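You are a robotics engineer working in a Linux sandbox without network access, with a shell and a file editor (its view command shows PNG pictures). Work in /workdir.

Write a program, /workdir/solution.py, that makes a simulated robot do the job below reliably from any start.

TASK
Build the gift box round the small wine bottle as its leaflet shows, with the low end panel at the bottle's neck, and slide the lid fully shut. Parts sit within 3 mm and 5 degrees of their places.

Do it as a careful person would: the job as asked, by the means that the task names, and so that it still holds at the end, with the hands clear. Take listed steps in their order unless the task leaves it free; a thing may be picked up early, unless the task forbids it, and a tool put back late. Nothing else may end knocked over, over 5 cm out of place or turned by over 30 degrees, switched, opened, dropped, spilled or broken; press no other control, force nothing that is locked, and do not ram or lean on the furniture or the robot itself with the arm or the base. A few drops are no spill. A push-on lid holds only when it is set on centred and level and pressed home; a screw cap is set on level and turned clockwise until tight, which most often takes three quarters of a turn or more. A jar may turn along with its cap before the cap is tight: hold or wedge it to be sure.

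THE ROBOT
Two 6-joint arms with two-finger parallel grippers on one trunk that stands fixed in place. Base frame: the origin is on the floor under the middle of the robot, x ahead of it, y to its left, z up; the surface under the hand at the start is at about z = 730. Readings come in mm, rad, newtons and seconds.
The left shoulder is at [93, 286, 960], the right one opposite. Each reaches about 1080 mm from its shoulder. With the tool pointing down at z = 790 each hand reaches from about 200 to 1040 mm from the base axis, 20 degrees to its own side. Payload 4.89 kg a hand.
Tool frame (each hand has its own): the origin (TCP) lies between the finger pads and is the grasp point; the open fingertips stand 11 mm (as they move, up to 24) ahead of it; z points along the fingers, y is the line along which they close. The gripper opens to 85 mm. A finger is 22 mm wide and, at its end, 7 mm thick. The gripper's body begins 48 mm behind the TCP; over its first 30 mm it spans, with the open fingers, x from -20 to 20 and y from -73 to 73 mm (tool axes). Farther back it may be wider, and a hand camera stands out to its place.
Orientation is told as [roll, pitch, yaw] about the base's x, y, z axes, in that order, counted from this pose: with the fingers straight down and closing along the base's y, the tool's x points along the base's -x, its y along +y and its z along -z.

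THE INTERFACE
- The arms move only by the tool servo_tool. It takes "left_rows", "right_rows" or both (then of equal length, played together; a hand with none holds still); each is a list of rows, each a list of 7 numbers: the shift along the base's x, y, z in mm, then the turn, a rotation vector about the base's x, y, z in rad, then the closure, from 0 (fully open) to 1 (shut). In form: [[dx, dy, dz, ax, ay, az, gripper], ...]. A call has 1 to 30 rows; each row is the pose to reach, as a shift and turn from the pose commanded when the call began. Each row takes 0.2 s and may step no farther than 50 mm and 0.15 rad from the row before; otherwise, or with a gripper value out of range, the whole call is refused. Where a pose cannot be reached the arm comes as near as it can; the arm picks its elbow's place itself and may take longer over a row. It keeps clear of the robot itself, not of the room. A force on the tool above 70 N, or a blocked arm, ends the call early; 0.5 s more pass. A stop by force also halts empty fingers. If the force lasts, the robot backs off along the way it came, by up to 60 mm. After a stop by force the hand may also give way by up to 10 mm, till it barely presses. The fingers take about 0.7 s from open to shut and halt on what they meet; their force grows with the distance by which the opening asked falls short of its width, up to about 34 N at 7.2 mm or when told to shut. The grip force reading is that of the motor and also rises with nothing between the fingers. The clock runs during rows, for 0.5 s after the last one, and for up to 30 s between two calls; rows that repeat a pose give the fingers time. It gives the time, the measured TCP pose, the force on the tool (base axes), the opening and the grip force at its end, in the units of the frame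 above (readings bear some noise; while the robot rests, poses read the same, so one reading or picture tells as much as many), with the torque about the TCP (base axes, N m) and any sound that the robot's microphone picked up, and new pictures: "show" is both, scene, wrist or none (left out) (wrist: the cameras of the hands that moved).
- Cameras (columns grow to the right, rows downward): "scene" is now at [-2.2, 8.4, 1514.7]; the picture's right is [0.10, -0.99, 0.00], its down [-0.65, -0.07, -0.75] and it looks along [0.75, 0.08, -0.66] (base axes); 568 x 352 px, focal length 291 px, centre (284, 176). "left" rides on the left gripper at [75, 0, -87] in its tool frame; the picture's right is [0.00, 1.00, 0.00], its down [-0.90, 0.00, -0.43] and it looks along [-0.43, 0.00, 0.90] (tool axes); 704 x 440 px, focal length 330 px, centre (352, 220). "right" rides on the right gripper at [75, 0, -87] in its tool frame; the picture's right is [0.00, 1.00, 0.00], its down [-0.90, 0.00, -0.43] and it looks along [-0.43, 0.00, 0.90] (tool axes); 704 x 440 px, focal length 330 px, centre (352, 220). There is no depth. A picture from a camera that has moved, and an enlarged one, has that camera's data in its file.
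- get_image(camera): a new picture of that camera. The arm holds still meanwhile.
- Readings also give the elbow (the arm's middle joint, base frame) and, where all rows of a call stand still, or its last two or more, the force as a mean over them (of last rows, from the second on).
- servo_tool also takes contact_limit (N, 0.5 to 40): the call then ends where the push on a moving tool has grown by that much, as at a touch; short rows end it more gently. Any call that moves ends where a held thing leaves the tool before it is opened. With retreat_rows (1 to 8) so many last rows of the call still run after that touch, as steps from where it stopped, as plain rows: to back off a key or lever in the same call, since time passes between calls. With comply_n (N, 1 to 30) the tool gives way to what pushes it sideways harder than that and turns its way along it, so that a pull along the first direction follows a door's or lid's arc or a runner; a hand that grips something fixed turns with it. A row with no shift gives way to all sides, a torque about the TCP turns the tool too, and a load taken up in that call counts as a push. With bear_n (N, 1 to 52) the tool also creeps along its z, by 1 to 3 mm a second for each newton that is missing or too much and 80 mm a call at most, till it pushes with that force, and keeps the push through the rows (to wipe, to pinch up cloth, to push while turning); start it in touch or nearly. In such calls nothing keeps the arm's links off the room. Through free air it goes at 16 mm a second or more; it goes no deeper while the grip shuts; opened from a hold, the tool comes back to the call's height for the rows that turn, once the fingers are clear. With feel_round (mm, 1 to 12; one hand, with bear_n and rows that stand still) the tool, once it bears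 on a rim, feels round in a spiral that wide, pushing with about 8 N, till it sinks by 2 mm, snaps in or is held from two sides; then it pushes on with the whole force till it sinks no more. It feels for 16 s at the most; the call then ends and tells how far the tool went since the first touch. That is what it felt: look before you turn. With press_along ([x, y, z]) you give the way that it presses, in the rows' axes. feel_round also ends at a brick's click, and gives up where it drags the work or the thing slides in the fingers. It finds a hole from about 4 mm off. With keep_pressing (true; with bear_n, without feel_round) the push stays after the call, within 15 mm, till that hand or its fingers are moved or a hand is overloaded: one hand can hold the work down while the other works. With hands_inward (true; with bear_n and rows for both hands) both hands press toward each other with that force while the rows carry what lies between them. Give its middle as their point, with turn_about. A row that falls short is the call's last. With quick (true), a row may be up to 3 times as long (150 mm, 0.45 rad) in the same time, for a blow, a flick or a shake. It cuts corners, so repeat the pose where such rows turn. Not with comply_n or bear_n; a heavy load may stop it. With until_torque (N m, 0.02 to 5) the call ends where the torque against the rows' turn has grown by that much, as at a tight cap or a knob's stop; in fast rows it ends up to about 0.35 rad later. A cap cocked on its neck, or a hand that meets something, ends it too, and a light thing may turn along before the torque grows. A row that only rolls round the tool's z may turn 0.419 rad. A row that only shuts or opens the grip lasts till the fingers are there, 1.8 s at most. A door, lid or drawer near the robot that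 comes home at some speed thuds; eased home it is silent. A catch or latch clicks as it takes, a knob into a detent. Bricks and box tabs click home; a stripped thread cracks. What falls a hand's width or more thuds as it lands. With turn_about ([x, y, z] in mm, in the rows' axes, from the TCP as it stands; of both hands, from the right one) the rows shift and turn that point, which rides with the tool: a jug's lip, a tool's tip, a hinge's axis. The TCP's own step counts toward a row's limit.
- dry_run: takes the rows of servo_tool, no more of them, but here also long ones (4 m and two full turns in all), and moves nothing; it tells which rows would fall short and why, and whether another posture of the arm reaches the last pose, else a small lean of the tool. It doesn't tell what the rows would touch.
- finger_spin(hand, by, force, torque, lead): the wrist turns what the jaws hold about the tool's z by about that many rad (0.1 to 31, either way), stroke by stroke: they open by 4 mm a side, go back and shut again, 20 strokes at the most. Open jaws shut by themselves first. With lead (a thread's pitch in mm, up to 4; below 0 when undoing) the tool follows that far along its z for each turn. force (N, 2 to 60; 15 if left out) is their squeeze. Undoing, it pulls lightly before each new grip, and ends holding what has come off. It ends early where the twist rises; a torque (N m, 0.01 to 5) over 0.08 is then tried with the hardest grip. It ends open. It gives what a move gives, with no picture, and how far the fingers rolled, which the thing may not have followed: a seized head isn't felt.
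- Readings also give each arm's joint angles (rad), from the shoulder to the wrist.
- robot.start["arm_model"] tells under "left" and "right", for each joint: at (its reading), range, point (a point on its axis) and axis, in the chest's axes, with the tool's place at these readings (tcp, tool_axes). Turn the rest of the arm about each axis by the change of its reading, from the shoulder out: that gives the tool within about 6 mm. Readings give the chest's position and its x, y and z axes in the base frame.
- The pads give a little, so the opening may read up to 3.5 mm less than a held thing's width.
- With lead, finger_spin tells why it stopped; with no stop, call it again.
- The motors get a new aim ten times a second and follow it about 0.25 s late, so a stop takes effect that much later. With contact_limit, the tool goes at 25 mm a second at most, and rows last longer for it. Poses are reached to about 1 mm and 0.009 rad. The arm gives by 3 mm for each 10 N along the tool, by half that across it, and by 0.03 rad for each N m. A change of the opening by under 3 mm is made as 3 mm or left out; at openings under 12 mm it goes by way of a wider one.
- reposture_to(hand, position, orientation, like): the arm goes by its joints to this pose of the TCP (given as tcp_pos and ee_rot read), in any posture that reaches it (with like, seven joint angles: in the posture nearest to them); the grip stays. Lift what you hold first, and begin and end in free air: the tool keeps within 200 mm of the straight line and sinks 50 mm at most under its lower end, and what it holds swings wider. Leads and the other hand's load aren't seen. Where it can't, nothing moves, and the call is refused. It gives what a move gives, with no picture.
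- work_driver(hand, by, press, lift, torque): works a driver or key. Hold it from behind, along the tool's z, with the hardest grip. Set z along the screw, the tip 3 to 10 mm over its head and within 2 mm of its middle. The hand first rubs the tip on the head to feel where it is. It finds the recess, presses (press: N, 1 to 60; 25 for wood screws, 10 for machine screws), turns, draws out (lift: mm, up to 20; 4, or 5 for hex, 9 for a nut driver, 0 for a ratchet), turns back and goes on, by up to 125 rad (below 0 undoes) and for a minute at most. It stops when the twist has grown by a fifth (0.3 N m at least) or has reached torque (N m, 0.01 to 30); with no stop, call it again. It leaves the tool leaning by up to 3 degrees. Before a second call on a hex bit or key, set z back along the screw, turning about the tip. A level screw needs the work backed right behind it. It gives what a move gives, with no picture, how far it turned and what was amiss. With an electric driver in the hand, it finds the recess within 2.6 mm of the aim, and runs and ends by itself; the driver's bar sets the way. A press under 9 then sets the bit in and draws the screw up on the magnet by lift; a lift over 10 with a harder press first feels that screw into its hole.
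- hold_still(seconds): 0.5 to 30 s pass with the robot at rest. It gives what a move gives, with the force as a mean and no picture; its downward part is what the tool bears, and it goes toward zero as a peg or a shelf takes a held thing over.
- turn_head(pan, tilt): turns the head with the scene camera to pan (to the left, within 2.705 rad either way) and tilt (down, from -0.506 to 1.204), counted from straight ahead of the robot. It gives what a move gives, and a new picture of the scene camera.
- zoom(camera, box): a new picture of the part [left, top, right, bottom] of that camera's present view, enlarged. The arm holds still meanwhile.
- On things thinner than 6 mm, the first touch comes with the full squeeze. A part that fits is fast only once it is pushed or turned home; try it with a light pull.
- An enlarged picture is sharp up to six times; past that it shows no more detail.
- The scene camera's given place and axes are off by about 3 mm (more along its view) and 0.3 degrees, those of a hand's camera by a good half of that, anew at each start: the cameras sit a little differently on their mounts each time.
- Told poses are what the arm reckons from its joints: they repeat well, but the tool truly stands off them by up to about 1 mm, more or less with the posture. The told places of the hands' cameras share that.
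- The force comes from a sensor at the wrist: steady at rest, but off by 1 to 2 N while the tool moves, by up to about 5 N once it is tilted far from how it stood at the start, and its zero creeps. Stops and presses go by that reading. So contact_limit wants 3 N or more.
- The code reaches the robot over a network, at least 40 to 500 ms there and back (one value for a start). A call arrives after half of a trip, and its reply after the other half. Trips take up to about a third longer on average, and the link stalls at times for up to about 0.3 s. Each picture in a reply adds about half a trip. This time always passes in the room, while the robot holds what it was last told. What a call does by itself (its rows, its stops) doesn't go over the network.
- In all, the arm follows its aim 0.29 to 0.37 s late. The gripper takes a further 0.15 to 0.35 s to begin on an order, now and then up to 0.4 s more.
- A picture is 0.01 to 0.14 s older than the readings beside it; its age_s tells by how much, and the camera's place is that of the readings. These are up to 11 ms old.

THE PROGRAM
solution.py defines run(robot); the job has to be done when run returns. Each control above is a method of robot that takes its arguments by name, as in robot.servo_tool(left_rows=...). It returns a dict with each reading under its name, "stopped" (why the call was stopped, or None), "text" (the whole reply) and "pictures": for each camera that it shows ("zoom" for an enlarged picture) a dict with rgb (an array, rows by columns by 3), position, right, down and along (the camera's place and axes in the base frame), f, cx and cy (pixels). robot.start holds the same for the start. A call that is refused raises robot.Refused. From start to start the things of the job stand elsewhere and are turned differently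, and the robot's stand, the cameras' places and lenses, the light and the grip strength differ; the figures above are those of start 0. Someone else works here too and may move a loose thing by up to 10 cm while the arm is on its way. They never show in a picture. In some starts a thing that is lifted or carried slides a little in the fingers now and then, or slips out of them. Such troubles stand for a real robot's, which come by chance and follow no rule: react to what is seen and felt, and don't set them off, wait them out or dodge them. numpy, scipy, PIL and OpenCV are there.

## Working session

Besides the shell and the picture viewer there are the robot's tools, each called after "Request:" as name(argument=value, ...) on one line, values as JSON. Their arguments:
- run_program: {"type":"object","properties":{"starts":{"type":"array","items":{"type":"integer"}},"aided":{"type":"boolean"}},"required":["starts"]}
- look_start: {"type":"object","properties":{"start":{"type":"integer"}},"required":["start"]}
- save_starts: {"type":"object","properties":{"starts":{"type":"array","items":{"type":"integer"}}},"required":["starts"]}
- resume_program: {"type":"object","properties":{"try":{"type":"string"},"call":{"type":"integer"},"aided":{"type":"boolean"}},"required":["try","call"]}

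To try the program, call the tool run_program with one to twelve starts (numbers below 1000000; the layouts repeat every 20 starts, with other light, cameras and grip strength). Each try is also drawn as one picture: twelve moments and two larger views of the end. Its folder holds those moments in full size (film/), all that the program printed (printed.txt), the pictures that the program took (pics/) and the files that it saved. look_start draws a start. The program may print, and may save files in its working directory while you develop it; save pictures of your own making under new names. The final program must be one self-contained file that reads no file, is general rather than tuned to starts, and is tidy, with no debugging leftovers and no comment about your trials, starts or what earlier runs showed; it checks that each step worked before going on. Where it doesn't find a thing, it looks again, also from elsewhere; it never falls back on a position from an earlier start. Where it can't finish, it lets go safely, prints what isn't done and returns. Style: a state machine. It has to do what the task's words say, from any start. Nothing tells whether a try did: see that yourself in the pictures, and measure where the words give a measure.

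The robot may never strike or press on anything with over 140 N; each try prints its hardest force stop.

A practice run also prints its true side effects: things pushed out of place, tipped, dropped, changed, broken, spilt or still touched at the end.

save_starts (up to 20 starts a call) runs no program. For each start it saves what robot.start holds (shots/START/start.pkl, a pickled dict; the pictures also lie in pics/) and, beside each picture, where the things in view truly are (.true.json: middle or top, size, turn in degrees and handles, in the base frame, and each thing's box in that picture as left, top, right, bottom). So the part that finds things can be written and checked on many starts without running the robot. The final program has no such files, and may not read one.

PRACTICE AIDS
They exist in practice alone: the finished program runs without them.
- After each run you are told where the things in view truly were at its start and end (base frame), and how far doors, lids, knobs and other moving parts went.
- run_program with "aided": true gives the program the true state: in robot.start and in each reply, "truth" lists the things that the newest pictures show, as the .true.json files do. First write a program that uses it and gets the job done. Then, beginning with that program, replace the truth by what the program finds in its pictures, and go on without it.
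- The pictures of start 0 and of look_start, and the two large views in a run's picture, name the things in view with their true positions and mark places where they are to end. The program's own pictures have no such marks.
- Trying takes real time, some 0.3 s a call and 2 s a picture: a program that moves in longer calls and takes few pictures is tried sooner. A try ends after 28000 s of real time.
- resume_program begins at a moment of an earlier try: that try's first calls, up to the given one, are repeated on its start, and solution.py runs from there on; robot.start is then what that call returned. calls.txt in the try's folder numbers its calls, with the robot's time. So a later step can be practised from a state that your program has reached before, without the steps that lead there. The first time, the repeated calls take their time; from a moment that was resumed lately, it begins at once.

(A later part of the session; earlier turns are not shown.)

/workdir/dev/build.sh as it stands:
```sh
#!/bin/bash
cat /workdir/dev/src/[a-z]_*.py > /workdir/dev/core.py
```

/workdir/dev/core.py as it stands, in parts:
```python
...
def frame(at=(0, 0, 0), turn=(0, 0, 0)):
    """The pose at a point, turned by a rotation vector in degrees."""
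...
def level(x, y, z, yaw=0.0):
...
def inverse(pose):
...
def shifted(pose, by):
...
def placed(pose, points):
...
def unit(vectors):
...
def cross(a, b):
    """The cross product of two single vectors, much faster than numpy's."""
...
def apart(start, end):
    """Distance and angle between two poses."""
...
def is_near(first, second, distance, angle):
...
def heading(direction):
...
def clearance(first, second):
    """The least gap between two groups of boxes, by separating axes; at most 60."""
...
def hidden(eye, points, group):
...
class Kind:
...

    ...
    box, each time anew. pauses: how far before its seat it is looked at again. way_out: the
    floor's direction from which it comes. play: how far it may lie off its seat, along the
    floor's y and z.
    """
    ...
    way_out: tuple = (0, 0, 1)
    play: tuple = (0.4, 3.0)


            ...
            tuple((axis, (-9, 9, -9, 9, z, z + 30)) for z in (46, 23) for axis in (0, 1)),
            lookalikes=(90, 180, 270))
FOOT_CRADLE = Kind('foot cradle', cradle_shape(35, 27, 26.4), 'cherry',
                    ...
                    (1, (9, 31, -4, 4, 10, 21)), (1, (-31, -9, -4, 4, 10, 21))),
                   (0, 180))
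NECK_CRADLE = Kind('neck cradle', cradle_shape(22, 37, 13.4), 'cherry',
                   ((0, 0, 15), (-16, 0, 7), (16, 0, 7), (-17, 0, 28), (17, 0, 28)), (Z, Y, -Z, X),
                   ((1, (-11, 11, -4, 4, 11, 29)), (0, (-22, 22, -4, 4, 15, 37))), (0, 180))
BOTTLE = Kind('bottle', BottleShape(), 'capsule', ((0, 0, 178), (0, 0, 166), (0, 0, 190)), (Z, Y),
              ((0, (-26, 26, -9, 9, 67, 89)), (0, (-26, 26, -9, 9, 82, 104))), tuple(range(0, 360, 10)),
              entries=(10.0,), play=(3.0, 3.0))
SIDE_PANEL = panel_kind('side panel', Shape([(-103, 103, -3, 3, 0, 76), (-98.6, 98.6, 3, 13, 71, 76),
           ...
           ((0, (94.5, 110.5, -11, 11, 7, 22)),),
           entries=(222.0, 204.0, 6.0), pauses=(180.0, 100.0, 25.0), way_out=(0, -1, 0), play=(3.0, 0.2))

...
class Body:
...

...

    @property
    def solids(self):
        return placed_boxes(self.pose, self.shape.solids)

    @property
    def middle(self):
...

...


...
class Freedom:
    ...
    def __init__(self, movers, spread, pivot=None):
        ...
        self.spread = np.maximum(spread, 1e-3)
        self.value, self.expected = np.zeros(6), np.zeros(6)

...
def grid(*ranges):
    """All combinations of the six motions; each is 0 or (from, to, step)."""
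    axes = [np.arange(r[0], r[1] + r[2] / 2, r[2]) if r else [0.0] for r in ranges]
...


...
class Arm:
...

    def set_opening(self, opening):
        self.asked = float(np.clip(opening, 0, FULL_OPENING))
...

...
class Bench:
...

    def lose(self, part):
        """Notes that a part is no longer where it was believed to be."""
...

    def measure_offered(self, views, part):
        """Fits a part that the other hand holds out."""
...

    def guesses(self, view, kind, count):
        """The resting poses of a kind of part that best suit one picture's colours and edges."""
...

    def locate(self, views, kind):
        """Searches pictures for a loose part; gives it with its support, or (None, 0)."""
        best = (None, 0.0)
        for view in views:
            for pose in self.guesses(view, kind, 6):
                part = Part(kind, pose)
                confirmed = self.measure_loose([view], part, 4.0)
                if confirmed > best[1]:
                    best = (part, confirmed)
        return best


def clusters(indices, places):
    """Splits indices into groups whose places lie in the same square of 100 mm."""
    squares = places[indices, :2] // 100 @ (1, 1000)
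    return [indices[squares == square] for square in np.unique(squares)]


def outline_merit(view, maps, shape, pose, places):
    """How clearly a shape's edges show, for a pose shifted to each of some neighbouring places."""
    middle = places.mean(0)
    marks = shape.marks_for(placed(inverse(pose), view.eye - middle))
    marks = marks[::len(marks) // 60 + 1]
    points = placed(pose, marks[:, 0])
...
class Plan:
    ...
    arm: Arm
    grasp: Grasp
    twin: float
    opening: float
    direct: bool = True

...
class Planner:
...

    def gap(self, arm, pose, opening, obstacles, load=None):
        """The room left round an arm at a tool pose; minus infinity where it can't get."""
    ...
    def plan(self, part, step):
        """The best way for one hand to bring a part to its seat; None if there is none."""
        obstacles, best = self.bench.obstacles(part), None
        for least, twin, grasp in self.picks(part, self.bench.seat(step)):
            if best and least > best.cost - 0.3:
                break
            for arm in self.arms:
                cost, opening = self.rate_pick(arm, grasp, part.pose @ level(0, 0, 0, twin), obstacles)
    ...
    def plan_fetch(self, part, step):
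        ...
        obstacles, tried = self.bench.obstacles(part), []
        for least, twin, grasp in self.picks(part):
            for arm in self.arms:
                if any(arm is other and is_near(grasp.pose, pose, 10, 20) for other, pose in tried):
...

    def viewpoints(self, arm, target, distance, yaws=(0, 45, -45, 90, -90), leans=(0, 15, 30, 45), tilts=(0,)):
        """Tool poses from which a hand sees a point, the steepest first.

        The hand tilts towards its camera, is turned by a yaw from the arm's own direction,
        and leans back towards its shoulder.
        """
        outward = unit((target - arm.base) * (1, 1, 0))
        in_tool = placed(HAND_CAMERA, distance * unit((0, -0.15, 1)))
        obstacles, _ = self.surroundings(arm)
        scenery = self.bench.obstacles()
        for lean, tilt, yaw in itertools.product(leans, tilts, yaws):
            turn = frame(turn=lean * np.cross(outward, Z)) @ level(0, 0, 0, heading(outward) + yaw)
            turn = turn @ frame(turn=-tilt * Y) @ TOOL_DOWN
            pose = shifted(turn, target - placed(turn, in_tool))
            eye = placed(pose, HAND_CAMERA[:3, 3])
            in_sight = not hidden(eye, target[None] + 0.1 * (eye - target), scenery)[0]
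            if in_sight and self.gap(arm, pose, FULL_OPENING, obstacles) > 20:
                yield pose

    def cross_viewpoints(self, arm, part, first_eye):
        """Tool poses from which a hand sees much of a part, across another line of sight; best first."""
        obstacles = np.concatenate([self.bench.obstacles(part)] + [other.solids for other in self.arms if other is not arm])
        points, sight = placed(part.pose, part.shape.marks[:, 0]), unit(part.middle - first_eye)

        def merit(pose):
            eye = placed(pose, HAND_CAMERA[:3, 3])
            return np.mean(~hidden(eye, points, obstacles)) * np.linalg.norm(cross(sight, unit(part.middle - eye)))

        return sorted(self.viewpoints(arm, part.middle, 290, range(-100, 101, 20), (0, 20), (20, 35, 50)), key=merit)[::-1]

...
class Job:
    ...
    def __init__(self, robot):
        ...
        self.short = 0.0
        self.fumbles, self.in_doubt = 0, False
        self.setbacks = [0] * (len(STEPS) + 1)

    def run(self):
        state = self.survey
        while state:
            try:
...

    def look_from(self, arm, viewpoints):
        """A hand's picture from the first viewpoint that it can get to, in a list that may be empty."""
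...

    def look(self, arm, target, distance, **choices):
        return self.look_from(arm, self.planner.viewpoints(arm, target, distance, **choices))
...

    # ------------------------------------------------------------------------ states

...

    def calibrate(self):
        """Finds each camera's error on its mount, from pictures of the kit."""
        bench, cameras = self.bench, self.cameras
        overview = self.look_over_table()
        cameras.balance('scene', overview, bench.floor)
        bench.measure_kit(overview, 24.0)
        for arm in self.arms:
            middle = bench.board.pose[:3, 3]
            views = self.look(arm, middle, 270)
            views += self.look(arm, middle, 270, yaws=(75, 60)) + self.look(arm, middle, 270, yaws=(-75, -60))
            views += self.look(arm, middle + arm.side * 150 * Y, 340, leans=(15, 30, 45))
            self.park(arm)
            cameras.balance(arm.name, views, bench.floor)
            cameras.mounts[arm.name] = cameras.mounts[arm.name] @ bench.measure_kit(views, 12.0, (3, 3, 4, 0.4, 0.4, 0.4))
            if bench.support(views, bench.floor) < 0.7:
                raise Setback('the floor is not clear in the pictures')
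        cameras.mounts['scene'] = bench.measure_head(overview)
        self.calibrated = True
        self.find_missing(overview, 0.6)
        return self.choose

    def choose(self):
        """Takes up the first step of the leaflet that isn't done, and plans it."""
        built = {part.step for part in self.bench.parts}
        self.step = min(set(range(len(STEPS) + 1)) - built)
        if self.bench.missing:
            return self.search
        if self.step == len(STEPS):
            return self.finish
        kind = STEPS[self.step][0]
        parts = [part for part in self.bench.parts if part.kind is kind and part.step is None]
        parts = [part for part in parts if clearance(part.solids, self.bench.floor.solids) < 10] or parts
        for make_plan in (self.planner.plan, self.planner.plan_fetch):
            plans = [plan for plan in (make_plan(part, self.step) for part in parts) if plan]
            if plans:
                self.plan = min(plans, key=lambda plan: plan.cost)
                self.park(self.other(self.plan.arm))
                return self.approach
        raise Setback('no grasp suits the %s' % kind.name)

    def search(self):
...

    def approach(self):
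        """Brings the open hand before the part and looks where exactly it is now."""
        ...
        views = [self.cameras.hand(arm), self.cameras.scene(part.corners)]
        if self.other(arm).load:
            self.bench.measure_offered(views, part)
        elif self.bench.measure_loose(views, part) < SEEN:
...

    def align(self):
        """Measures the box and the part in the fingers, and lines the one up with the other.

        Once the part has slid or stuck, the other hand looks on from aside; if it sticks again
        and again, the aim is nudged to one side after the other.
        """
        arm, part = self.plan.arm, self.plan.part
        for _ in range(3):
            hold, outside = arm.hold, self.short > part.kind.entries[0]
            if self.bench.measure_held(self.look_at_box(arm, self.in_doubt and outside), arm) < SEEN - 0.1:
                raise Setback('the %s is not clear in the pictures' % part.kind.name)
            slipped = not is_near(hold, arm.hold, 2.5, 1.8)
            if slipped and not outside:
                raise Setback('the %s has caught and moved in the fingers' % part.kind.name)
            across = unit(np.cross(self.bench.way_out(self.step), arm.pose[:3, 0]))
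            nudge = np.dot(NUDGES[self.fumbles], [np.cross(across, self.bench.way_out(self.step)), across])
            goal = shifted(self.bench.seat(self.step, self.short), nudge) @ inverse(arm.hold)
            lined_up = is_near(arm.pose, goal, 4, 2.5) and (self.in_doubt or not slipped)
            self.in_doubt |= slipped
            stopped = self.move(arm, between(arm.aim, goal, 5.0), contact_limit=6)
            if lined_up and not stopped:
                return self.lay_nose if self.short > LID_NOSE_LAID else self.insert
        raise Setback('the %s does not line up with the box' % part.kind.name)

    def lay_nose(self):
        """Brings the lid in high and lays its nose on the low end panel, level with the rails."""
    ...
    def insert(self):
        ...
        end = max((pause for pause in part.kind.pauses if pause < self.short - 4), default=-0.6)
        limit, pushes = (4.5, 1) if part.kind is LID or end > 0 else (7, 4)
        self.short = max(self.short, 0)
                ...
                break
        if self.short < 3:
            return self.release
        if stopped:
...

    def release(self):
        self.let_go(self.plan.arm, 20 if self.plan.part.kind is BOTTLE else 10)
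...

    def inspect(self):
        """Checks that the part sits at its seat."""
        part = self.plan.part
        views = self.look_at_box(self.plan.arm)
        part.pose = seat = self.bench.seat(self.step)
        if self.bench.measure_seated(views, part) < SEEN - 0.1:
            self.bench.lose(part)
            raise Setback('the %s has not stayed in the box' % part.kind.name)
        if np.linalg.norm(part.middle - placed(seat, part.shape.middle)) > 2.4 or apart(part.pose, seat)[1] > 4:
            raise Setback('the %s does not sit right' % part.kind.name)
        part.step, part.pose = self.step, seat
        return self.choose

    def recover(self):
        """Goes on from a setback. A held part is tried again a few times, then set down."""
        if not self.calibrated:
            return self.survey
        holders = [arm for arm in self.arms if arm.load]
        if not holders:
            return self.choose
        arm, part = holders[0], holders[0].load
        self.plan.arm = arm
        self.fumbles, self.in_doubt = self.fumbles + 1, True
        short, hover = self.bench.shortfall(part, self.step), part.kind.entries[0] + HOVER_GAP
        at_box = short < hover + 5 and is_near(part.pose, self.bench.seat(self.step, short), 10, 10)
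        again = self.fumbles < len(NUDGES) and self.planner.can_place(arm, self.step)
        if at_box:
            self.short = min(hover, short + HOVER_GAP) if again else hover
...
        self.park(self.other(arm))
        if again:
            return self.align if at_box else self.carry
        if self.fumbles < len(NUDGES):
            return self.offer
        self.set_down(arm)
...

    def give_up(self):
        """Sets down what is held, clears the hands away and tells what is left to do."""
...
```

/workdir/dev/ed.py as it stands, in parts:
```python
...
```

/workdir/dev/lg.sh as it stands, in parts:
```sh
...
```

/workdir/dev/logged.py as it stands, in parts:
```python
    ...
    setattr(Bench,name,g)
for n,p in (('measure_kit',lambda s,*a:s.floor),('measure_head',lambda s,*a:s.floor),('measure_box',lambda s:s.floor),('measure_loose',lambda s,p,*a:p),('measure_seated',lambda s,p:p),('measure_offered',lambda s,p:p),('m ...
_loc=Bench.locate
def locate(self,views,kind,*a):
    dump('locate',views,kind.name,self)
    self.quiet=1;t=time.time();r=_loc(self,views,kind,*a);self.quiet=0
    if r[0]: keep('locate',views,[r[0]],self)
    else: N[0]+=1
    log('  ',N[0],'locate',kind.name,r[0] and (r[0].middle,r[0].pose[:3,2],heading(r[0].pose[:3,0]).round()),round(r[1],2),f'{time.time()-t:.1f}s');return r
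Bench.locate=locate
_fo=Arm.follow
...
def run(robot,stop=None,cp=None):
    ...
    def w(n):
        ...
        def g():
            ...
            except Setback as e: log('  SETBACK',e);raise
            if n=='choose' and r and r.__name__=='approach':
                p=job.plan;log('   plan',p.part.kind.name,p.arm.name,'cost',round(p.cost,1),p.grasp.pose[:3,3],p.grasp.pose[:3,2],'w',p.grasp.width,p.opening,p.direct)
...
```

```bash
cd /workdir/dev; for s in 21 23 24 26 28 30; do echo == $s; ./lg.sh 021_start$s 6 | grep -v "^[a-z]" | grep -v built | cut -c1-110 | grep -E "held|seated|box"; done; ls ../runs/021_start23 | grep -v "^m0\|^cp"
```

```text
== 21
 25 box d [-0.6 -0.1 -0.6] [ 0. -0. 0.1] sup [0.91, 0.91] 0.87 at [733.9 118.8 749.9]
 26 held d [ 0.3 0. -0.2] [-0.2 0. -0.2] sup [0.52, 0.8] 0.71 at [735.2 118.2 820.8]
 26 box d [ 0.1 -0.6 -0.1] [0.1 0.1 0. ] sup [1.0, 0.97] 0.86 at [734. 118.2 749.8]
 27 seated d [-0. -0.3 0.7] [-0.7 0. -0. ] sup [0.83, 0.86] 0.84 at [734.1 117.8 789.5]
== 23
 34 box d [-0.4 -0.2 -0.5] [ 0.1 0.1 -0.1] sup [0.9, 0.87] 0.85 at [736.1 119.8 749.4]
 35 held d [ 0.4 -0.2 -1.3] [-1.3 0. -0.2] sup [0.5, 0.78] 0.72 at [737.1 119.4 819.2]
 35 box d [-0.2 0.6 0.1] [-0.1 -0.1 0.1] sup [0.97, 0.85, 0.93] 0.82 at [735.9 120.4 749.5]
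 36 held d [ 0.8 0.8 -1. ] [-0.6 -0. -0.4] sup [0.7, 0.82, 0.75] 0.78 at [736.6 120.7 820. ]
 36 box d [ 0. -1. -0.3] [ 0.2 0.1 -0. ] sup [1.0, 0.94] 0.87 at [736. 119.4 749.2]
 37 seated d [-0.1 1.2 -0.2] [-0.7 -0. 0.2] sup [0.76, 0.79] 0.77 at [735.9 120.6 788. ]
== 24
 28 box d [-0.4 -0.4 -0.3] [0.1 0. 0.1] sup [0.9, 0.92] 0.88 at [784.7 20.2 749.8]
 29 held d [ 0.3 -0.6 -1.2] [-1.2 0. -0.2] sup [0.62, 0.92] 0.82 at [784.9 19.2 820. ]
 29 box d [-0.1 0.2 -0.1] [ 0.2 0. -0. ] sup [0.97, 0.9, 0.91] 0.81 at [784.6 20.4 749.7]
 30 held d [-0. 0.1 -0.3] [ 0.4 0. -0.3] sup [0.71, 0.81, 0.62] 0.71 at [785. 20.7 820.1]
 30 box d [-0.1 -0. 0.1] [-0.1 0.1 0. ] sup [0.98, 0.93] 0.87 at [784.5 20.4 749.8]
 31 seated d [0.1 0.2 0.4] [-0.6 -0. 0.1] sup [0.87, 0.97] 0.91 at [784.7 20.5 789.1]
== 26
 32 box d [-0.7 0.4 -0.8] [0. 0.1 0. ] sup [0.72, 0.83] 0.86 at [783.3 -79.5 749.3]
 33 held d [ 0.2 0.1 -3.7] [-0.4 0. -0.2] sup [0.92, 0.89] 0.9 at [785.1 -79.7 817.4]
 33 box d [-0.1 -0.2 -0.1] [-0. 0. 0.] sup [0.71, 0.83, 0.95] 0.85 at [783.2 -79.7 749.2]
 34 held d [ 0.1 -0.4 2.5] [-0.3 -0. -0.7] sup [0.54, 0.87, 0.85] 0.81 at [782.9 -80.1 822.9]
 34 box d [-0.3 -0. 0.2] [ 0. 0. -0.1] sup [0.87, 0.91] 0.87 at [782.9 -79.8 749.4]
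 35 seated d [-0.1 -0.2 -0.7] [-1.1 -0. 0.1] sup [0.89, 0.97] 0.93 at [782.8 -80. 787.7]
== 28
 31 box d [-1. -1. 0.1] [ 0. 0. -0.2] sup [0.89, 0.77] 0.83 at [785.7 68.5 752.3]
 32 held d [ 0.3 0.1 -0. ] [-0.5 0. 0.3] sup [0.86, 0.71] 0.75 at [787.5 69.8 822.3]
 32 box d [ 0.5 -0.6 -0.1] [0. 0.2 0.1] sup [0.98, 0.82] 0.85 at [786.1 67.9 752.2]
 33 seated d [-0.2 0.8 0.3] [-0.8 0. -0. ] sup [0.65, 0.92] 0.75 at [786.1 68.7 791.5]
== 30
 29 box d [-0.7 3. -0.8] [-0. 0. -0.] sup [0.77, 0.89] 0.87 at [884.7 22.4 745.9]
 30 held d [-0.3 -0.6 -4.1] [ 0.2 -0. -0.4] sup [0.69, 0.82] 0.8 at [885.2 17.9 813.9]
 30 box d [0.2 0.3 0.2] [0. 0. 0.1] sup [0.71, 0.77, 0.81] 0.85 at [884.8 22.7 746.1]
 31 held d [ 0.6 -0.1 0.5] [ 0.2 -0. -0.2] sup [0.42, 0.77, 0.83] 0.76 at [885.1 22.5 817.4]
 31 box d [ 0.1 -0.4 -0.2] [-0.1 -0. -0.1] sup [0.8, 0.95] 0.87 at [884.9 22.3 745.9]
 32 seated d [-0.1 0.5 -0.2] [-0.8 -0. -0.6] sup [0.77, 0.95] 0.89 at [884.7 22.8 784.7]
calls.txt
film
film.png
log.txt
pics
printed.txt
solution.py
start.pkl
```

```bash
cd /workdir/dev; cat > /tmp/e2.py <<'E'
import sys; sys.path.insert(0,'/workdir/dev')
from ed import sub
def cut(f,start,end,new):
    import glob
    p=glob.glob('/workdir/dev/src/%s_*.py'%f)[0];a=open(p).read();i=a.index(start);j=a.index(end,i) if end else len(a)
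    open(p,'w').write(a[:i]+new+a[j:])
open('/workdir/dev/ed.py','a').write('''
def cut(f,start,end,new):
    import glob
    p=glob.glob('/workdir/dev/src/%s_*.py'%f)[0];a=open(p).read();i=a.index(start);j=a.index(end,i) if end else len(a)
    open(p,'w').write(a[:i]+new+a[j:])
''')
sub('c',"self.value, self.expected = np.zeros(6), np.zeros(6)","self.value = np.zeros(6)")
sub('d','''    def set_opening(self, opening):''','''    def feel_down(self):
        """Presses the load down lightly and feels round in a spiral till it sinks."""
        self.follow([self.aim] * 2, bear_n=6, feel_round=3, press_along=[0, 0, -1])
        self.aim = self.pose

    def set_opening(self, opening):''')
# planner viewpoints
cut('f','    def viewpoints(',None,'''    def viewpoints(self, arm, target, distance, yaws=(0, 45, -45, 90, -90), leans=(0, 15, 30, 45), tilts=(0,)):
        """Tool poses from which a hand looks at a point, the steepest first.

        The hand tilts towards its camera, is turned by a yaw from the arm's own direction,
        and leans back towards its shoulder.
        """
        outward = unit((target - arm.base) * (1, 1, 0))
        in_tool = placed(HAND_CAMERA, distance * unit((0, -0.15, 1)))
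        obstacles, _ = self.surroundings(arm)
        for lean, tilt, yaw in itertools.product(leans, tilts, yaws):
            turn = frame(turn=lean * np.cross(outward, Z)) @ level(0, 0, 0, heading(outward) + yaw)
            turn = turn @ frame(turn=-tilt * Y) @ TOOL_DOWN
            pose = shifted(turn, target - placed(turn, in_tool))
            if self.gap(arm, pose, FULL_OPENING, obstacles) > 20:
                yield pose

    def clearest_viewpoints(self, arm, points, distance, first_eye=None):
        """Viewpoints that show most of some points, best first: steep ones, or across a first line of sight."""
        target, scenery = points.mean(0), np.concatenate([body.solids for body in self.bench.bodies])

        def merit(pose):
            eye = placed(pose, HAND_CAMERA[:3, 3])
            sight = unit(eye - target)
            spread = 1 if first_eye is None else min(0.7, np.linalg.norm(cross(sight, unit(first_eye - target))))
            return np.mean(~hidden(eye, points, scenery)) * (1 + sight[2]) * spread

        poses = self.viewpoints(arm, target, distance, range(-100, 101, 25), (0, 20, 40), (-25, 0))
        return sorted(poses, key=merit, reverse=True)
''')
sub('f','''        obstacles, best = self.bench.obstacles(part), None
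        for least, twin, grasp in self.picks(part, self.bench.seat(step)):
            if best and least > best.cost - 0.3:
                break
            for arm in self.arms:''','''        obstacles, best = self.bench.obstacles(part), None
        for least, twin, grasp in self.picks(part, self.bench.seat(step)):
            if best and least > best.cost - 0.3:
                break
            for arm in self.empty_arms:''')
sub('f','''        for least, twin, grasp in self.picks(part):
            for arm in self.arms:''','''        for least, twin, grasp in self.picks(part) if self.empty_arms == self.arms else ():
            for arm in self.arms:''')
sub('f','''    def gap(self, arm, pose''','''    @property
    def empty_arms(self):
        return [arm for arm in self.arms if not arm.load]

    def gap(self, arm, pose''')
# bench
cut('e','    def measure_offered(','    def guesses(','''    def measure_freely(self, views, part, spread):
        """Fits a part that may have shifted and tilted any way, by about `spread` mm and degrees."""
        freedom = Freedom([part], [spread] * 6, level(*part.middle))
        span = (-2 * spread, 2 * spread, spread / 4)
        for ranges in ((span, span, span, 0, 0, 0), (0, 0, 0, span, span, span)):
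            search(views, [part], self.bodies, freedom, grid(*ranges), max(0.7, spread / 4))
        fit(views, [part], self.bodies, [freedom], (6, 4, 3, 2, 2))
        return self.support(views, part)

    def measure_seated(self, views, part):
        """Fits a part that has been let go at its seat; gives its support."""
        along, up, lean = part.kind.play
        pivot = level(*part.pose[:3, 3], heading(self.floor.pose[:3, 0]))
        freedom = Freedom([part], (0.4, along, up, lean, lean, 1), pivot)
        tilts = (-3 * lean, 3 * lean, lean / 6)
        for ranges in ((0, (-3 * along, 3 * along, 0.6), (-up, 3 * up, 0.6), 0, 0, 0), (0, 0, 0, tilts, tilts, 0)):
            search(views, [part], self.bodies, freedom, grid(*ranges))
        fit(views, [part], self.bodies, [freedom], (4, 3, 2, 2))
        self.tell_apart(views, part)
        return self.support(views, part)

    def is_in_doubt(self, views, part):
        """Whether a good deal of a part should show in the pictures, and they don't bear it out."""
        return sum(map(len, traces_of(views, [part], self.bodies))) > 50 and self.support(views, part) < 0.6

''')
cut('e','    def locate(','def clusters(','''    def locate(self, views, kind):
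        """Searches pictures of one place for a loose part; gives it with its least support in them.

        Two pictures also tell a part that rests askew on something.
        """
        best, obstacles = (0.0, None), np.concatenate([body.solids for body in self.bodies])
        for view in views:
            for pose in self.guesses(view, kind, 6):
                resting = Part(kind, pose)
                self.measure_loose([view], resting, 4.0)
                options = [(resting, 0.0)]
                if len(views) > 1:
                    options.append((Part(kind, resting.pose), 0.1))
                    self.measure_loose(views, resting, 4.0)
                    self.measure_freely(views, options[1][0], 6.0)
                for part, doubt in options:
                    confirmed = min(self.support([each], part) for each in views) - doubt
                    if confirmed > best[0] and clearance(part.solids, obstacles) > -4:
                        best = (confirmed, part)
        return best


''')
sub('e','''    def lose(self, part):''','''    def next_step(self):
        return min(set(range(len(STEPS) + 1)) - {part.step for part in self.parts})

    def lose(self, part):''')
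sub('b','''play: how far it may lie off its seat, along the
    floor's y and z.''','''play: how far it may lie off its seat: along the
    floor's y, upward, and as a lean. socketed: whether it stands in a socket of the floor.''')
sub('b',"    play: tuple = (0.4, 3.0)\n","    play: tuple = (0.4, 3.0, 1.5)\n    socketed: bool = False\n")
sub('b',"lookalikes=(90, 180, 270))","lookalikes=(90, 180, 270), play=(0.4, 3.0, 3.0), socketed=True)")
sub('b',"""                   (0, 180))
NECK""","""                   (0, 180), play=(0.4, 3.0, 3.0), socketed=True)
NECK""")
sub('b',"(0, (-22, 22, -4, 4, 15, 37))), (0, 180))","(0, (-22, 22, -4, 4, 15, 37))),\n                   (0, 180), play=(0.4, 3.0, 3.0), socketed=True)")
sub('b',"play=(3.0, 3.0))","play=(3.0, 3.0, 1.5))")
sub('b',"play=(3.0, 0.2))","play=(3.0, 0.2, 0.1))")
# job
cut('g','    def look(self, arm','    # ------------------------------------------------------------------------ states','''    def look_at_box(self, arm):
        """Measures the box in pictures from a hand and the head, which also show the part at work."""
        shown = np.concatenate([body.corners for body in (*self.bench.box, self.plan.part)])
        views = [self.cameras.hand(arm), self.cameras.scene(shown)]
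        if self.bench.measure_box(views) < SEEN:
            raise Setback('the box is not where it was')
        return views

    def look_over_table(self):
        corners_of = [[(-200, y - 230, TABLE_TOP), (150, y + 230, 170)] for y in (0, -450, 400)]
        return [self.cameras.scene(placed(self.bench.board.pose, points)) for points in corners_of]

    def check_seated(self, views, part, step):
        """Counts a part as built in if it sits at its step's seat; if not, that is a setback."""
        part.step, part.pose = None, self.bench.seat(step)
        seat, middle = part.pose, part.middle
        if self.bench.measure_seated(views, part) < SEEN:
            self.bench.lose(part)
            raise Setback('the %s has not stayed in the box' % part.kind.name)
        if np.linalg.norm(part.middle - middle) > 2.4 or apart(part.pose, seat)[1] > 3:
            raise Setback('the %s does not sit right' % part.kind.name)
        part.step, part.pose = step, seat

    def review(self, views):
        """Checks the built parts that the pictures cast doubt on."""
        for part in self.bench.box[1:]:
            if self.bench.is_in_doubt(views, part):
                self.check_seated(views, part, part.step)

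''')
cut('g','    def calibrate(','    def approach(','''    def calibrate(self):
        """Finds each camera's error on its mount, from pictures of the kit."""
        bench, cameras = self.bench, self.cameras
        overview = self.look_over_table()
        cameras.balance('scene', overview, bench.floor)
        bench.measure_kit(overview, 24.0)
        for arm in self.arms:
            middle, views = bench.board.pose[:3, 3], []
            for yaws in ((0, 45, -45), (75, 60), (-75, -60)):
                views += self.look(arm, self.planner.viewpoints(arm, middle, 270, yaws))
            views += self.look(arm, self.planner.viewpoints(arm, middle + arm.side * 150 * Y, 340, leans=(15, 30, 45)))
            self.park(arm)
            cameras.balance(arm.name, views, bench.floor)
            cameras.mounts[arm.name] = cameras.mounts[arm.name] @ bench.measure_kit(views, 12.0, (3, 3, 4, 0.4, 0.4, 0.4))
            if bench.support(views, bench.floor) < 0.7:
                raise Setback('the floor is not clear in the pictures')
        cameras.mounts['scene'] = bench.measure_head(overview)
        self.calibrated = True
        return self.choose

    def choose(self):
        """Takes up the first step of the leaflet that isn't done, and plans it."""
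        self.step, self.plan = self.bench.next_step(), None
        if self.bench.missing:
            return self.search
        if self.step == len(STEPS):
            return self.finish
        kind, holders = STEPS[self.step][0], [arm for arm in self.arms if arm.load]
        if holders and holders[0].load.kind is kind:
            self.plan = Plan(0.0, holders[0].load, holders[0])
            self.park(self.other(self.plan.arm))
            return self.carry
        parts = [part for part in self.bench.parts if part.kind is kind and part.step is None]
        parts = [part for part in parts if clearance(part.solids, self.bench.floor.solids) < 10] or parts
        for make_plan in (self.planner.plan, self.planner.plan_fetch):
            plans = [plan for plan in (make_plan(part, self.step) for part in parts) if plan]
            if plans:
                self.plan = min(plans, key=lambda plan: plan.cost)
                self.park(self.other(self.plan.arm))
                return self.approach
        if holders:
            self.set_down(holders[0])
            return self.choose
        self.bench.lose(parts[0])
        raise Setback('no grasp suits the %s' % kind.name)

    def search(self):
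        """Looks for a missing part. The head gives a hint; two pictures from a hand have to agree."""
        bench, (kind, near) = self.bench, self.bench.missing[0]
        for arm in self.arms:
            self.park(arm)
        confirmed, hint = max((bench.locate([view], kind) for view in self.look_over_table()), key=lambda find: find[0])
        spots = placed(bench.board.pose, list(itertools.product((-130, 80), range(-500, 501, 200), (0,))))
        spots = [near] + sorted(spots, key=lambda spot: np.linalg.norm(spot - near))
        for spot in [hint.middle] + spots if confirmed > SEEN else spots:
            arm = min(self.planner.empty_arms, key=lambda arm: np.linalg.norm(arm.base - spot))
            self.park(self.other(arm))
            patch = spot + grid((-60, 60, 20), (-60, 60, 20), 0)
            patch[:, 2] = bench.ground(patch) + 5
            views = self.look(arm, self.planner.clearest_viewpoints(arm, patch, 400 if kind is BOTTLE else 300))
            confirmed, part = bench.locate(views, kind)
            if confirmed > SEEN - 0.15:
                distance = np.linalg.norm(views[0].eye - part.middle)
                views += self.look(arm, self.planner.clearest_viewpoints(arm, part.corners, distance, views[0].eye))
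                confirmed, part = bench.locate(views, kind)
            if confirmed > SEEN:
                bench.parts.append(part)
                del bench.missing[0]
                return self.choose
        raise Setback('the %s is not to be found' % kind.name)

''')
sub('g',"def look_from(self, arm, viewpoints)","def look(self, arm, viewpoints)")
sub('g',"""        if self.other(arm).load:
            self.bench.measure_offered(views, part)""","""        if self.other(arm).load is part:
            self.bench.measure_freely(views, part, 1.5)""")
sub('g',"""        self.fumbles, self.in_doubt = 0, False
        if self.other(arm).load:
            return self.take_over
        if self.bench.is_engaged(part, self.step):
            self.short = self.bench.shortfall(part, self.step)
            return self.insert""","""        self.fumbles = 0
        if self.other(arm).load is part:
            return self.take_over
        if self.bench.is_engaged(part, self.step):
            self.short = self.bench.shortfall(part, self.step)
            return self.align""")
sub('g',"        self.fumbles, self.in_doubt = 0, False\n","        self.fumbles = 0\n")
cut('g','    def align(','    def lay_nose(','''    def align(self):
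        """Measures the box and the part in the fingers, and lines the one up with the other.

        If the part sticks again and again, the aim is nudged to one side after the other.
        """
        arm, part = self.plan.arm, self.plan.part
        for _ in range(3):
            hold, outside = arm.hold, self.short > part.kind.entries[0]
            views = self.look_at_box(arm)
            if self.bench.measure_held(views, arm) < SEEN - 0.1:
                raise Setback('the %s is not clear in the pictures' % part.kind.name)
            self.review(views)
            if not outside and not is_near(hold, arm.hold, 2.5, 1.8):
                raise Setback('the %s has caught and moved in the fingers' % part.kind.name)
            across = unit(np.cross(self.bench.way_out(self.step), arm.pose[:3, 0]))
            nudge = np.dot(NUDGES[self.fumbles], [np.cross(across, self.bench.way_out(self.step)), across])
            goal = shifted(self.bench.seat(self.step, self.short), nudge) @ inverse(arm.hold)
            lined_up = is_near(arm.pose, goal, 4, 2.5)
            if not self.move(arm, between(arm.aim, goal, 5.0), contact_limit=6) and lined_up:
                return self.lay_nose if self.short > LID_NOSE_LAID else self.insert
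        raise Setback('the %s does not line up with the box' % part.kind.name)

''')
cut('g','        if self.short < 3:\n','    def release(','''        if stopped and part.kind.socketed and self.short > 1.5:
            arm.feel_down()
            self.short = self.bench.shortfall(part, self.step)
        if self.short < 3:
            return self.release
        if stopped:
            raise Setback('the %s sticks %.0f mm before its seat' % (part.kind.name, self.short))
        return self.align

''')
sub('g',"limit, pushes = (4.5, 1) if part.kind is LID or end > 0 else (7, 4)","limit, pushes = (4.5, 1) if part.kind is LID or part.kind.socketed or end > 0 else (7, 4)")
cut('g','    def inspect(','    def give_up(','''    def inspect(self):
        """Checks that the part sits at its seat, and that the others still do."""
        views = self.look_at_box(self.plan.arm)
        self.check_seated(views, self.plan.part, self.step)
        self.review(views)
        return self.choose

    def recover(self):
        """Goes on from a setback. A held part is tried again a few times, then set down."""
        if not self.calibrated:
            return self.survey
        holders = [arm for arm in self.arms if self.plan and arm.load is self.plan.part]
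        if not holders:
            return self.choose
        arm, part = holders[0], holders[0].load
        self.plan.arm = arm
        self.fumbles += 1
        short, hover = self.bench.shortfall(part, self.step), part.kind.entries[0] + HOVER_GAP
        at_box = short < hover + 5 and is_near(part.pose, self.bench.seat(self.step, short), 10, 10)
        in_turn = self.bench.next_step() == self.step
        again = in_turn and self.fumbles < len(NUDGES) and self.planner.can_place(arm, self.step)
        if at_box:
            self.short = min(hover, short + HOVER_GAP) if again else hover
            back = shifted(arm.aim, (self.short - short) * self.bench.way_out(self.step))
            self.move(arm, between(arm.aim, back, 5.0), contact_limit=12)
        self.park(self.other(arm))
        if again:
            return self.align if at_box else self.carry
        if self.fumbles >= len(NUDGES):
            self.set_down(arm)
        elif in_turn:
            return self.offer
        return self.choose

''')
sub('f','''    grasp: Grasp
    twin: float
    opening: float
''','''    grasp: Grasp = None
    twin: float = 0.0
    opening: float = FULL_OPENING
''')
sub('c',"All combinations of the six motions; each is 0 or (from, to, step).","All combinations of some ranges; each is 0 or (from, to, step).")
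L='/workdir/dev/logged.py'
sub(L,"('measure_offered',lambda s,p:p)","('measure_freely',lambda s,p,*a:p)")
sub(L,"r=_loc(self,views,kind,*a);self.quiet=0","res=_loc(self,views,kind,*a);r=res[::-1];self.quiet=0")
sub(L,"f'{time.time()-t:.1f}s');return r\nBench.locate","f'{time.time()-t:.1f}s');return res\nBench.locate")
sub(L,"log('  ',N[0],'locate',kind.name,r[0] and (r[0].middle,r[0].pose[:3,2],heading(r[0].pose[:3,0]).round())","log('  ',N[0],'locate',len(views),kind.name,r[0] and f'{r[0].middle} {r[0].pose[:3,2]} {heading(r[0].pose[:3,0]):.0f}'")
sub(L,"STATES=",'''_si=Arm.sight
def sight(self,p):
    _si(self,p);log('      b',self.name[0],np.round(self.bias,2).tolist(),int(heading(self.pose[:3,0])),np.round(self.pose[:3,3]-getattr(self,'aim',self.pose)[:3,3],2).tolist())
Arm.sight=sight
STATES=''')
sub(L,"if n=='choose' and r and r.__name__=='approach':","if n=='choose' and r and r.__name__=='approach' and job.plan.grasp:")
E
python /tmp/e2.py; bash build.sh; python -m pyflakes core.py; cat > ../solution.py <<'E'
import sys; sys.path.insert(0,'/workdir/dev')
import logged
from dbg import *
done=set()
def stop(job,n):
    if sum(job.setbacks)>10: return True
    if n!='insert' or job.step not in (7,8,9,10) or job.step in done: return False
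    done.add(job.step)
    arm=job.plan.arm;part=arm.load;b=job.bench;robot=arm.robot
    def weigh():
        r=robot.hold_still(seconds=0.6);return np.r_[r[arm.name+'_ft_force'],np.array(r[arm.name+'_wrist_torque'])*100]
    def line(short,d=(0,0),step=2.):
        return arm.line(b.seat(job.step,short)@frame((*d,0))@inverse(arm.hold),step,contact_limit=5)
    def meas():
        v=job.look_at_box(arm);h=arm.hold;b.measure_held(v,arm);return np.round(apart(h,arm.hold),1),[round(float(b.support(v,p)),1) for p in b.box[1:] if p.kind is POST]
    line(79.5,step=4.);print('step',job.step,'near',*meas());line(79.5)
    res=[]
    for d in [(0,0),(0,.5),(0,-.5),(0,1),(0,-1),(0,1.5),(0,-1.5),(1,0),(-1,0)] if job.step in(7,9) else [(0,0),(0,.7),(0,-.7)]:
        line(79.5,d);w0=weigh();s=line(73.5,d,.8);w=weigh()-w0;line(79.5,d)
        tq=w[3:]@b.seat(job.step)[:3,1]
        m=meas() if w[2]>.8 else ''
        print('  ',d,'fz %.1f tq %.0f'%(w[2],tq),'S' if s else '',*m)
    line(79.5);job.short=79.5
    return False
def run(robot):
    logged.run(robot,stop)
E
```

```text
python3.13: No module named pyflakes
```

Request:
run_program(starts=[20,24,28,29])

```text
start 20: the program crashed; ended at 122 s after 48 calls; force stops 0; side effects: gift post0 is still touched; picture: runs/025_start20/film.png
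truly, at the start (base frame, mm): grooved walnut corner post middle [705.0, -95.0, 790.0], turned 0.0 degrees; grooved walnut corner post middle [705.0, -145.0, 790.0], turned -90.0 degrees; grooved walnut corner post middle [705.0, -195.0, 790.0], turned -90.0 degrees; grooved walnut corner post middle [705.0, -245.0, 790.0], turned -180.0 degrees; railed side panel middle [836.0, 420.0, 785.0], turned -90.0 degrees; railed side panel middle [891.0, 420.0, 785.0], turned -90.0 degrees; tall end panel middle [775.0, 356.0, 785.0], turned -90.0 degrees; low end panel middle [775.0, 484.0, 779.0], turned -90.0 degrees; bottle neck cradle middle [720.0, 356.0, 766.0], turned -90.0 degrees; small wine bottle middle [927.0, -319.0, 840.0], turned -20.0 degrees; small sliding lid middle [815.0, -166.0, 769.0], turned -90.0 degrees
truly, at the end (base frame, mm): grooved walnut corner post middle [887.0, 229.0, 819.0], turned 179.0 degrees; grooved walnut corner post middle [705.0, -145.0, 790.0], turned -90.0 degrees; grooved walnut corner post middle [705.0, -195.0, 790.0], turned -90.0 degrees; grooved walnut corner post middle [705.0, -245.0, 790.0], turned -180.0 degrees; railed side panel middle [836.0, 420.0, 785.0], turned -90.0 degrees; railed side panel middle [891.0, 420.0, 785.0], turned -90.0 degrees; tall end panel middle [775.0, 356.0, 785.0], turned -90.0 degrees; low end panel middle [775.0, 484.0, 779.0], turned -90.0 degrees; bottle neck cradle middle [720.0, 356.0, 766.0], turned -90.0 degrees; bottle foot cradle middle [952.0, 361.0, 756.0], turned 122.0 degrees; small wine bottle middle [927.0, -319.0, 840.0], turned -20.0 degrees; small sliding lid middle [815.0, -166.0, 769.0], turned -90.0 degrees; teal kit board middle [820.0, 120.0, 748.0], turned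 -90.0 degrees; mortised gift box floor middle [835.0, 120.0, 749.0], turned -90.0 degrees; gift box leaflet middle [1089.0, 345.0, 863.0], turned -90.0 degrees; ice pail leaflet middle [1089.0, -105.0, 863.0], turned -90.0 degrees
Traceback (most recent call last):
  File "solution.py", line 26, in run
    logged.run(robot,stop)
    ~~~~~~~~~~^^^^^^^^^^^^
  File "/workdir/dev/logged.py", line 108, in run
    job.run();print('setbacks',job.setbacks,'real',round(time.time()-t0))
    ~~~~~~~^^
  File "/workdir/dev/core.py", line 1405, in run
    state = state()
  File "/workdir/dev/logged.py", line 97, in g
    try: r=f()
           ~^^
  File "/workdir/dev/core.py", line 1674, in align
    self.review(views)
    ~~~~~~~~~~~^^^^^^^
TypeError: run.<locals>.w.<locals>.g() takes 0 positional arguments but 1 was given

start 24: the program crashed; ended at 112 s after 48 calls; force stops 0; side effects: gift post0 is still touched; picture: runs/025_start24/film.png
truly, at the start (base frame, mm): grooved walnut corner post middle [655.0, -195.0, 790.0], turned 0.0 degrees; grooved walnut corner post middle [655.0, -245.0, 790.0], turned -90.0 degrees; grooved walnut corner post middle [655.0, -295.0, 790.0], turned -90.0 degrees; grooved walnut corner post middle [655.0, -345.0, 790.0], turned -180.0 degrees; railed side panel middle [786.0, 320.0, 785.0], turned -90.0 degrees; railed side panel middle [841.0, 320.0, 785.0], turned -90.0 degrees; tall end panel middle [725.0, 256.0, 785.0], turned -90.0 degrees; low end panel middle [725.0, 384.0, 779.0], turned -90.0 degrees; bottle neck cradle middle [670.0, 256.0, 766.0], turned -90.0 degrees; bottle foot cradle middle [629.0, 113.0, 756.0], turned -58.0 degrees; small wine bottle middle [860.0, -361.0, 840.0],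 turned 89.0 degrees; small sliding lid middle [765.0, -266.0, 769.0], turned -90.0 degrees; teal kit board middle [770.0, 20.0, 748.0], turned -90.0 degrees; mortised gift box floor middle [785.0, 20.0, 749.0], turned -90.0 degrees
truly, at the end (base frame, mm): grooved walnut corner post middle [837.0, 129.0, 818.0], turned 180.0 degrees; grooved walnut corner post middle [655.0, -245.0, 790.0], turned -90.0 degrees; grooved walnut corner post middle [655.0, -295.0, 790.0], turned -90.0 degrees; grooved walnut corner post middle [655.0, -345.0, 790.0], turned -180.0 degrees; railed side panel middle [786.0, 320.0, 785.0], turned -90.0 degrees; railed side panel middle [841.0, 320.0, 785.0], turned -90.0 degrees; tall end panel middle [725.0, 256.0, 785.0], turned -90.0 degrees; bottle neck cradle middle [670.0, 256.0, 766.0], turned -90.0 degrees; bottle foot cradle middle [629.0, 113.0, 756.0], turned -58.0 degrees; small wine bottle middle [860.0, -361.0, 840.0], turned 89.0 degrees; small sliding lid middle [765.0, -266.0, 769.0], turned -90.0 degrees; teal kit board middle [770.0, 20.0, 748.0], turned -90.0 degrees; mortised gift box floor middle [785.0, 20.0, 749.0], turned -90.0 degrees; gift box leaflet middle [1039.0, 245.0, 863.0], turned -90.0 degrees; ice pail leaflet middle [1039.0, -205.0, 863.0], turned -90.0 degrees; green kit board middle [902.0, 20.0, 446.0], turned -90.0 degrees
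Traceback (most recent call last):
  File "solution.py", line 26, in run
    logged.run(robot,stop)
    ~~~~~~~~~~^^^^^^^^^^^^
  File "/workdir/dev/logged.py", line 108, in run
    job.run();print('setbacks',job.setbacks,'real',round(time.time()-t0))
    ~~~~~~~^^
  File "/workdir/dev/core.py", line 1405, in run
    state = state()
  File "/workdir/dev/logged.py", line 97, in g
    try: r=f()
           ~^^
  File "/workdir/dev/core.py", line 1674, in align
    self.review(views)
    ~~~~~~~~~~~^^^^^^^
TypeError: run.<locals>.w.<locals>.g() takes 0 positional arguments but 1 was given

start 28: the program crashed; ended at 99 s after 48 calls; force stops 0; side effects: gift post0 is still touched; picture: runs/025_start28/film.png
truly, at the start (base frame, mm): grooved walnut corner post middle [655.0, -145.0, 790.0], turned 0.0 degrees; grooved walnut corner post middle [655.0, -195.0, 790.0], turned -90.0 degrees; grooved walnut corner post middle [655.0, -245.0, 790.0], turned -90.0 degrees; grooved walnut corner post middle [655.0, -295.0, 790.0], turned -180.0 degrees; railed side panel middle [786.0, 370.0, 785.0], turned -90.0 degrees; railed side panel middle [841.0, 370.0, 785.0], turned -90.0 degrees; tall end panel middle [725.0, 306.0, 785.0], turned -90.0 degrees; low end panel middle [725.0, 434.0, 779.0], turned -90.0 degrees; bottle neck cradle middle [670.0, 306.0, 766.0], turned -90.0 degrees; bottle foot cradle middle [621.0, 230.0, 756.0], turned -111.0 degrees; small wine bottle middle [878.0, -346.0, 840.0], turned -146.0 degrees; small sliding lid middle [765.0, -216.0, 769.0], turned -90.0 degrees; teal kit board middle [770.0, 70.0, 748.0], turned -90.0 degrees; gift box leaflet middle [1039.0, 295.0, 863.0], turned -90.0 degrees; mortised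 gift box floor middle [785.0, 70.0, 749.0], turned -90.0 degrees
truly, at the end (base frame, mm): grooved walnut corner post middle [837.0, 175.0, 820.0], turned 180.0 degrees; grooved walnut corner post middle [655.0, -195.0, 790.0], turned -90.0 degrees; grooved walnut corner post middle [655.0, -245.0, 790.0], turned -90.0 degrees; grooved walnut corner post middle [655.0, -295.0, 790.0], turned 180.0 degrees; railed side panel middle [786.0, 370.0, 785.0], turned -90.0 degrees; railed side panel middle [841.0, 370.0, 785.0], turned -90.0 degrees; tall end panel middle [725.0, 306.0, 785.0], turned -90.0 degrees; bottle neck cradle middle [670.0, 306.0, 766.0], turned -90.0 degrees; bottle foot cradle middle [621.0, 230.0, 756.0], turned -111.0 degrees; small wine bottle middle [878.0, -346.0, 840.0], turned -146.0 degrees; small sliding lid middle [765.0, -216.0, 769.0], turned -90.0 degrees; teal kit board middle [770.0, 70.0, 748.0], turned -90.0 degrees; mortised gift box floor middle [785.0, 70.0, 749.0], turned -90.0 degrees; gift box leaflet middle [1039.0, 295.0, 863.0], turned -90.0 degrees; ice pail leaflet middle [1039.0, -155.0, 863.0], turned -90.0 degrees; green kit board middle [902.0, 70.0, 446.0], turned -90.0 degrees
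Traceback (most recent call last):
  File "solution.py", line 26, in run
    logged.run(robot,stop)
    ~~~~~~~~~~^^^^^^^^^^^^
  File "/workdir/dev/logged.py", line 108, in run
    job.run();print('setbacks',job.setbacks,'real',round(time.time()-t0))
    ~~~~~~~^^
  File "/workdir/dev/core.py", line 1405, in run
    state = state()
  File "/workdir/dev/logged.py", line 97, in g
    try: r=f()
           ~^^
  File "/workdir/dev/core.py", line 1674, in align
    self.review(views)
    ~~~~~~~~~~~^^^^^^^
TypeError: run.<locals>.w.<locals>.g() takes 0 positional arguments but 1 was given

start 29: the program crashed; ended at 98 s after 48 calls; force stops 0; side effects: gift post0 is still touched; picture: runs/025_start29/film.png
truly, at the start (base frame, mm): grooved walnut corner post middle [655.0, -195.0, 790.0], turned 0.0 degrees; grooved walnut corner post middle [655.0, -245.0, 790.0], turned -90.0 degrees; grooved walnut corner post middle [655.0, -295.0, 790.0], turned -90.0 degrees; grooved walnut corner post middle [655.0, -345.0, 790.0], turned -180.0 degrees; railed side panel middle [786.0, 320.0, 785.0], turned -90.0 degrees; railed side panel middle [841.0, 320.0, 785.0], turned -90.0 degrees; tall end panel middle [725.0, 256.0, 785.0], turned -90.0 degrees; low end panel middle [725.0, 384.0, 779.0], turned -90.0 degrees; bottle neck cradle middle [670.0, 256.0, 766.0], turned -90.0 degrees; bottle foot cradle middle [642.0, 177.0, 756.0], turned -40.0 degrees; small wine bottle middle [866.0, -411.0, 840.0], turned 67.0 degrees; small sliding lid middle [765.0, -266.0, 769.0], turned -90.0 degrees; teal kit board middle [770.0, 20.0, 748.0], turned -90.0 degrees; mortised gift box floor middle [785.0, 20.0, 749.0], turned -90.0 degrees;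 gift box leaflet middle [1039.0, 245.0, 863.0], turned -90.0 degrees
truly, at the end (base frame, mm): grooved walnut corner post middle [838.0, 123.0, 820.0], turned 180.0 degrees; grooved walnut corner post middle [655.0, -245.0, 790.0], turned -90.0 degrees; grooved walnut corner post middle [655.0, -295.0, 790.0], turned -90.0 degrees; grooved walnut corner post middle [655.0, -345.0, 790.0], turned 180.0 degrees; railed side panel middle [786.0, 320.0, 785.0], turned -90.0 degrees; railed side panel middle [841.0, 320.0, 785.0], turned -90.0 degrees; tall end panel middle [725.0, 256.0, 785.0], turned -90.0 degrees; bottle neck cradle middle [670.0, 256.0, 766.0], turned -90.0 degrees; bottle foot cradle middle [642.0, 177.0, 756.0], turned -40.0 degrees; small wine bottle middle [866.0, -411.0, 840.0], turned 67.0 degrees; small sliding lid middle [765.0, -266.0, 769.0], turned -90.0 degrees; teal kit board middle [770.0, 20.0, 748.0], turned -90.0 degrees; mortised gift box floor middle [785.0, 20.0, 749.0], turned -90.0 degrees; gift box leaflet middle [1039.0, 245.0, 863.0], turned -90.0 degrees; ice pail leaflet middle [1039.0, -205.0, 863.0], turned -90.0 degrees; green kit board middle [902.0, 20.0, 446.0], turned -90.0 degrees
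Traceback (most recent call last):
  File "solution.py", line 26, in run
    logged.run(robot,stop)
    ~~~~~~~~~~^^^^^^^^^^^^
  File "/workdir/dev/logged.py", line 108, in run
    job.run();print('setbacks',job.setbacks,'real',round(time.time()-t0))
    ~~~~~~~^^
  File "/workdir/dev/core.py", line 1405, in run
    state = state()
  File "/workdir/dev/logged.py", line 97, in g
    try: r=f()
           ~^^
  File "/workdir/dev/core.py", line 1674, in align
    self.review(views)
    ~~~~~~~~~~~^^^^^^^
TypeError: run.<locals>.w.<locals>.g() takes 0 positional arguments but 1 was given
```

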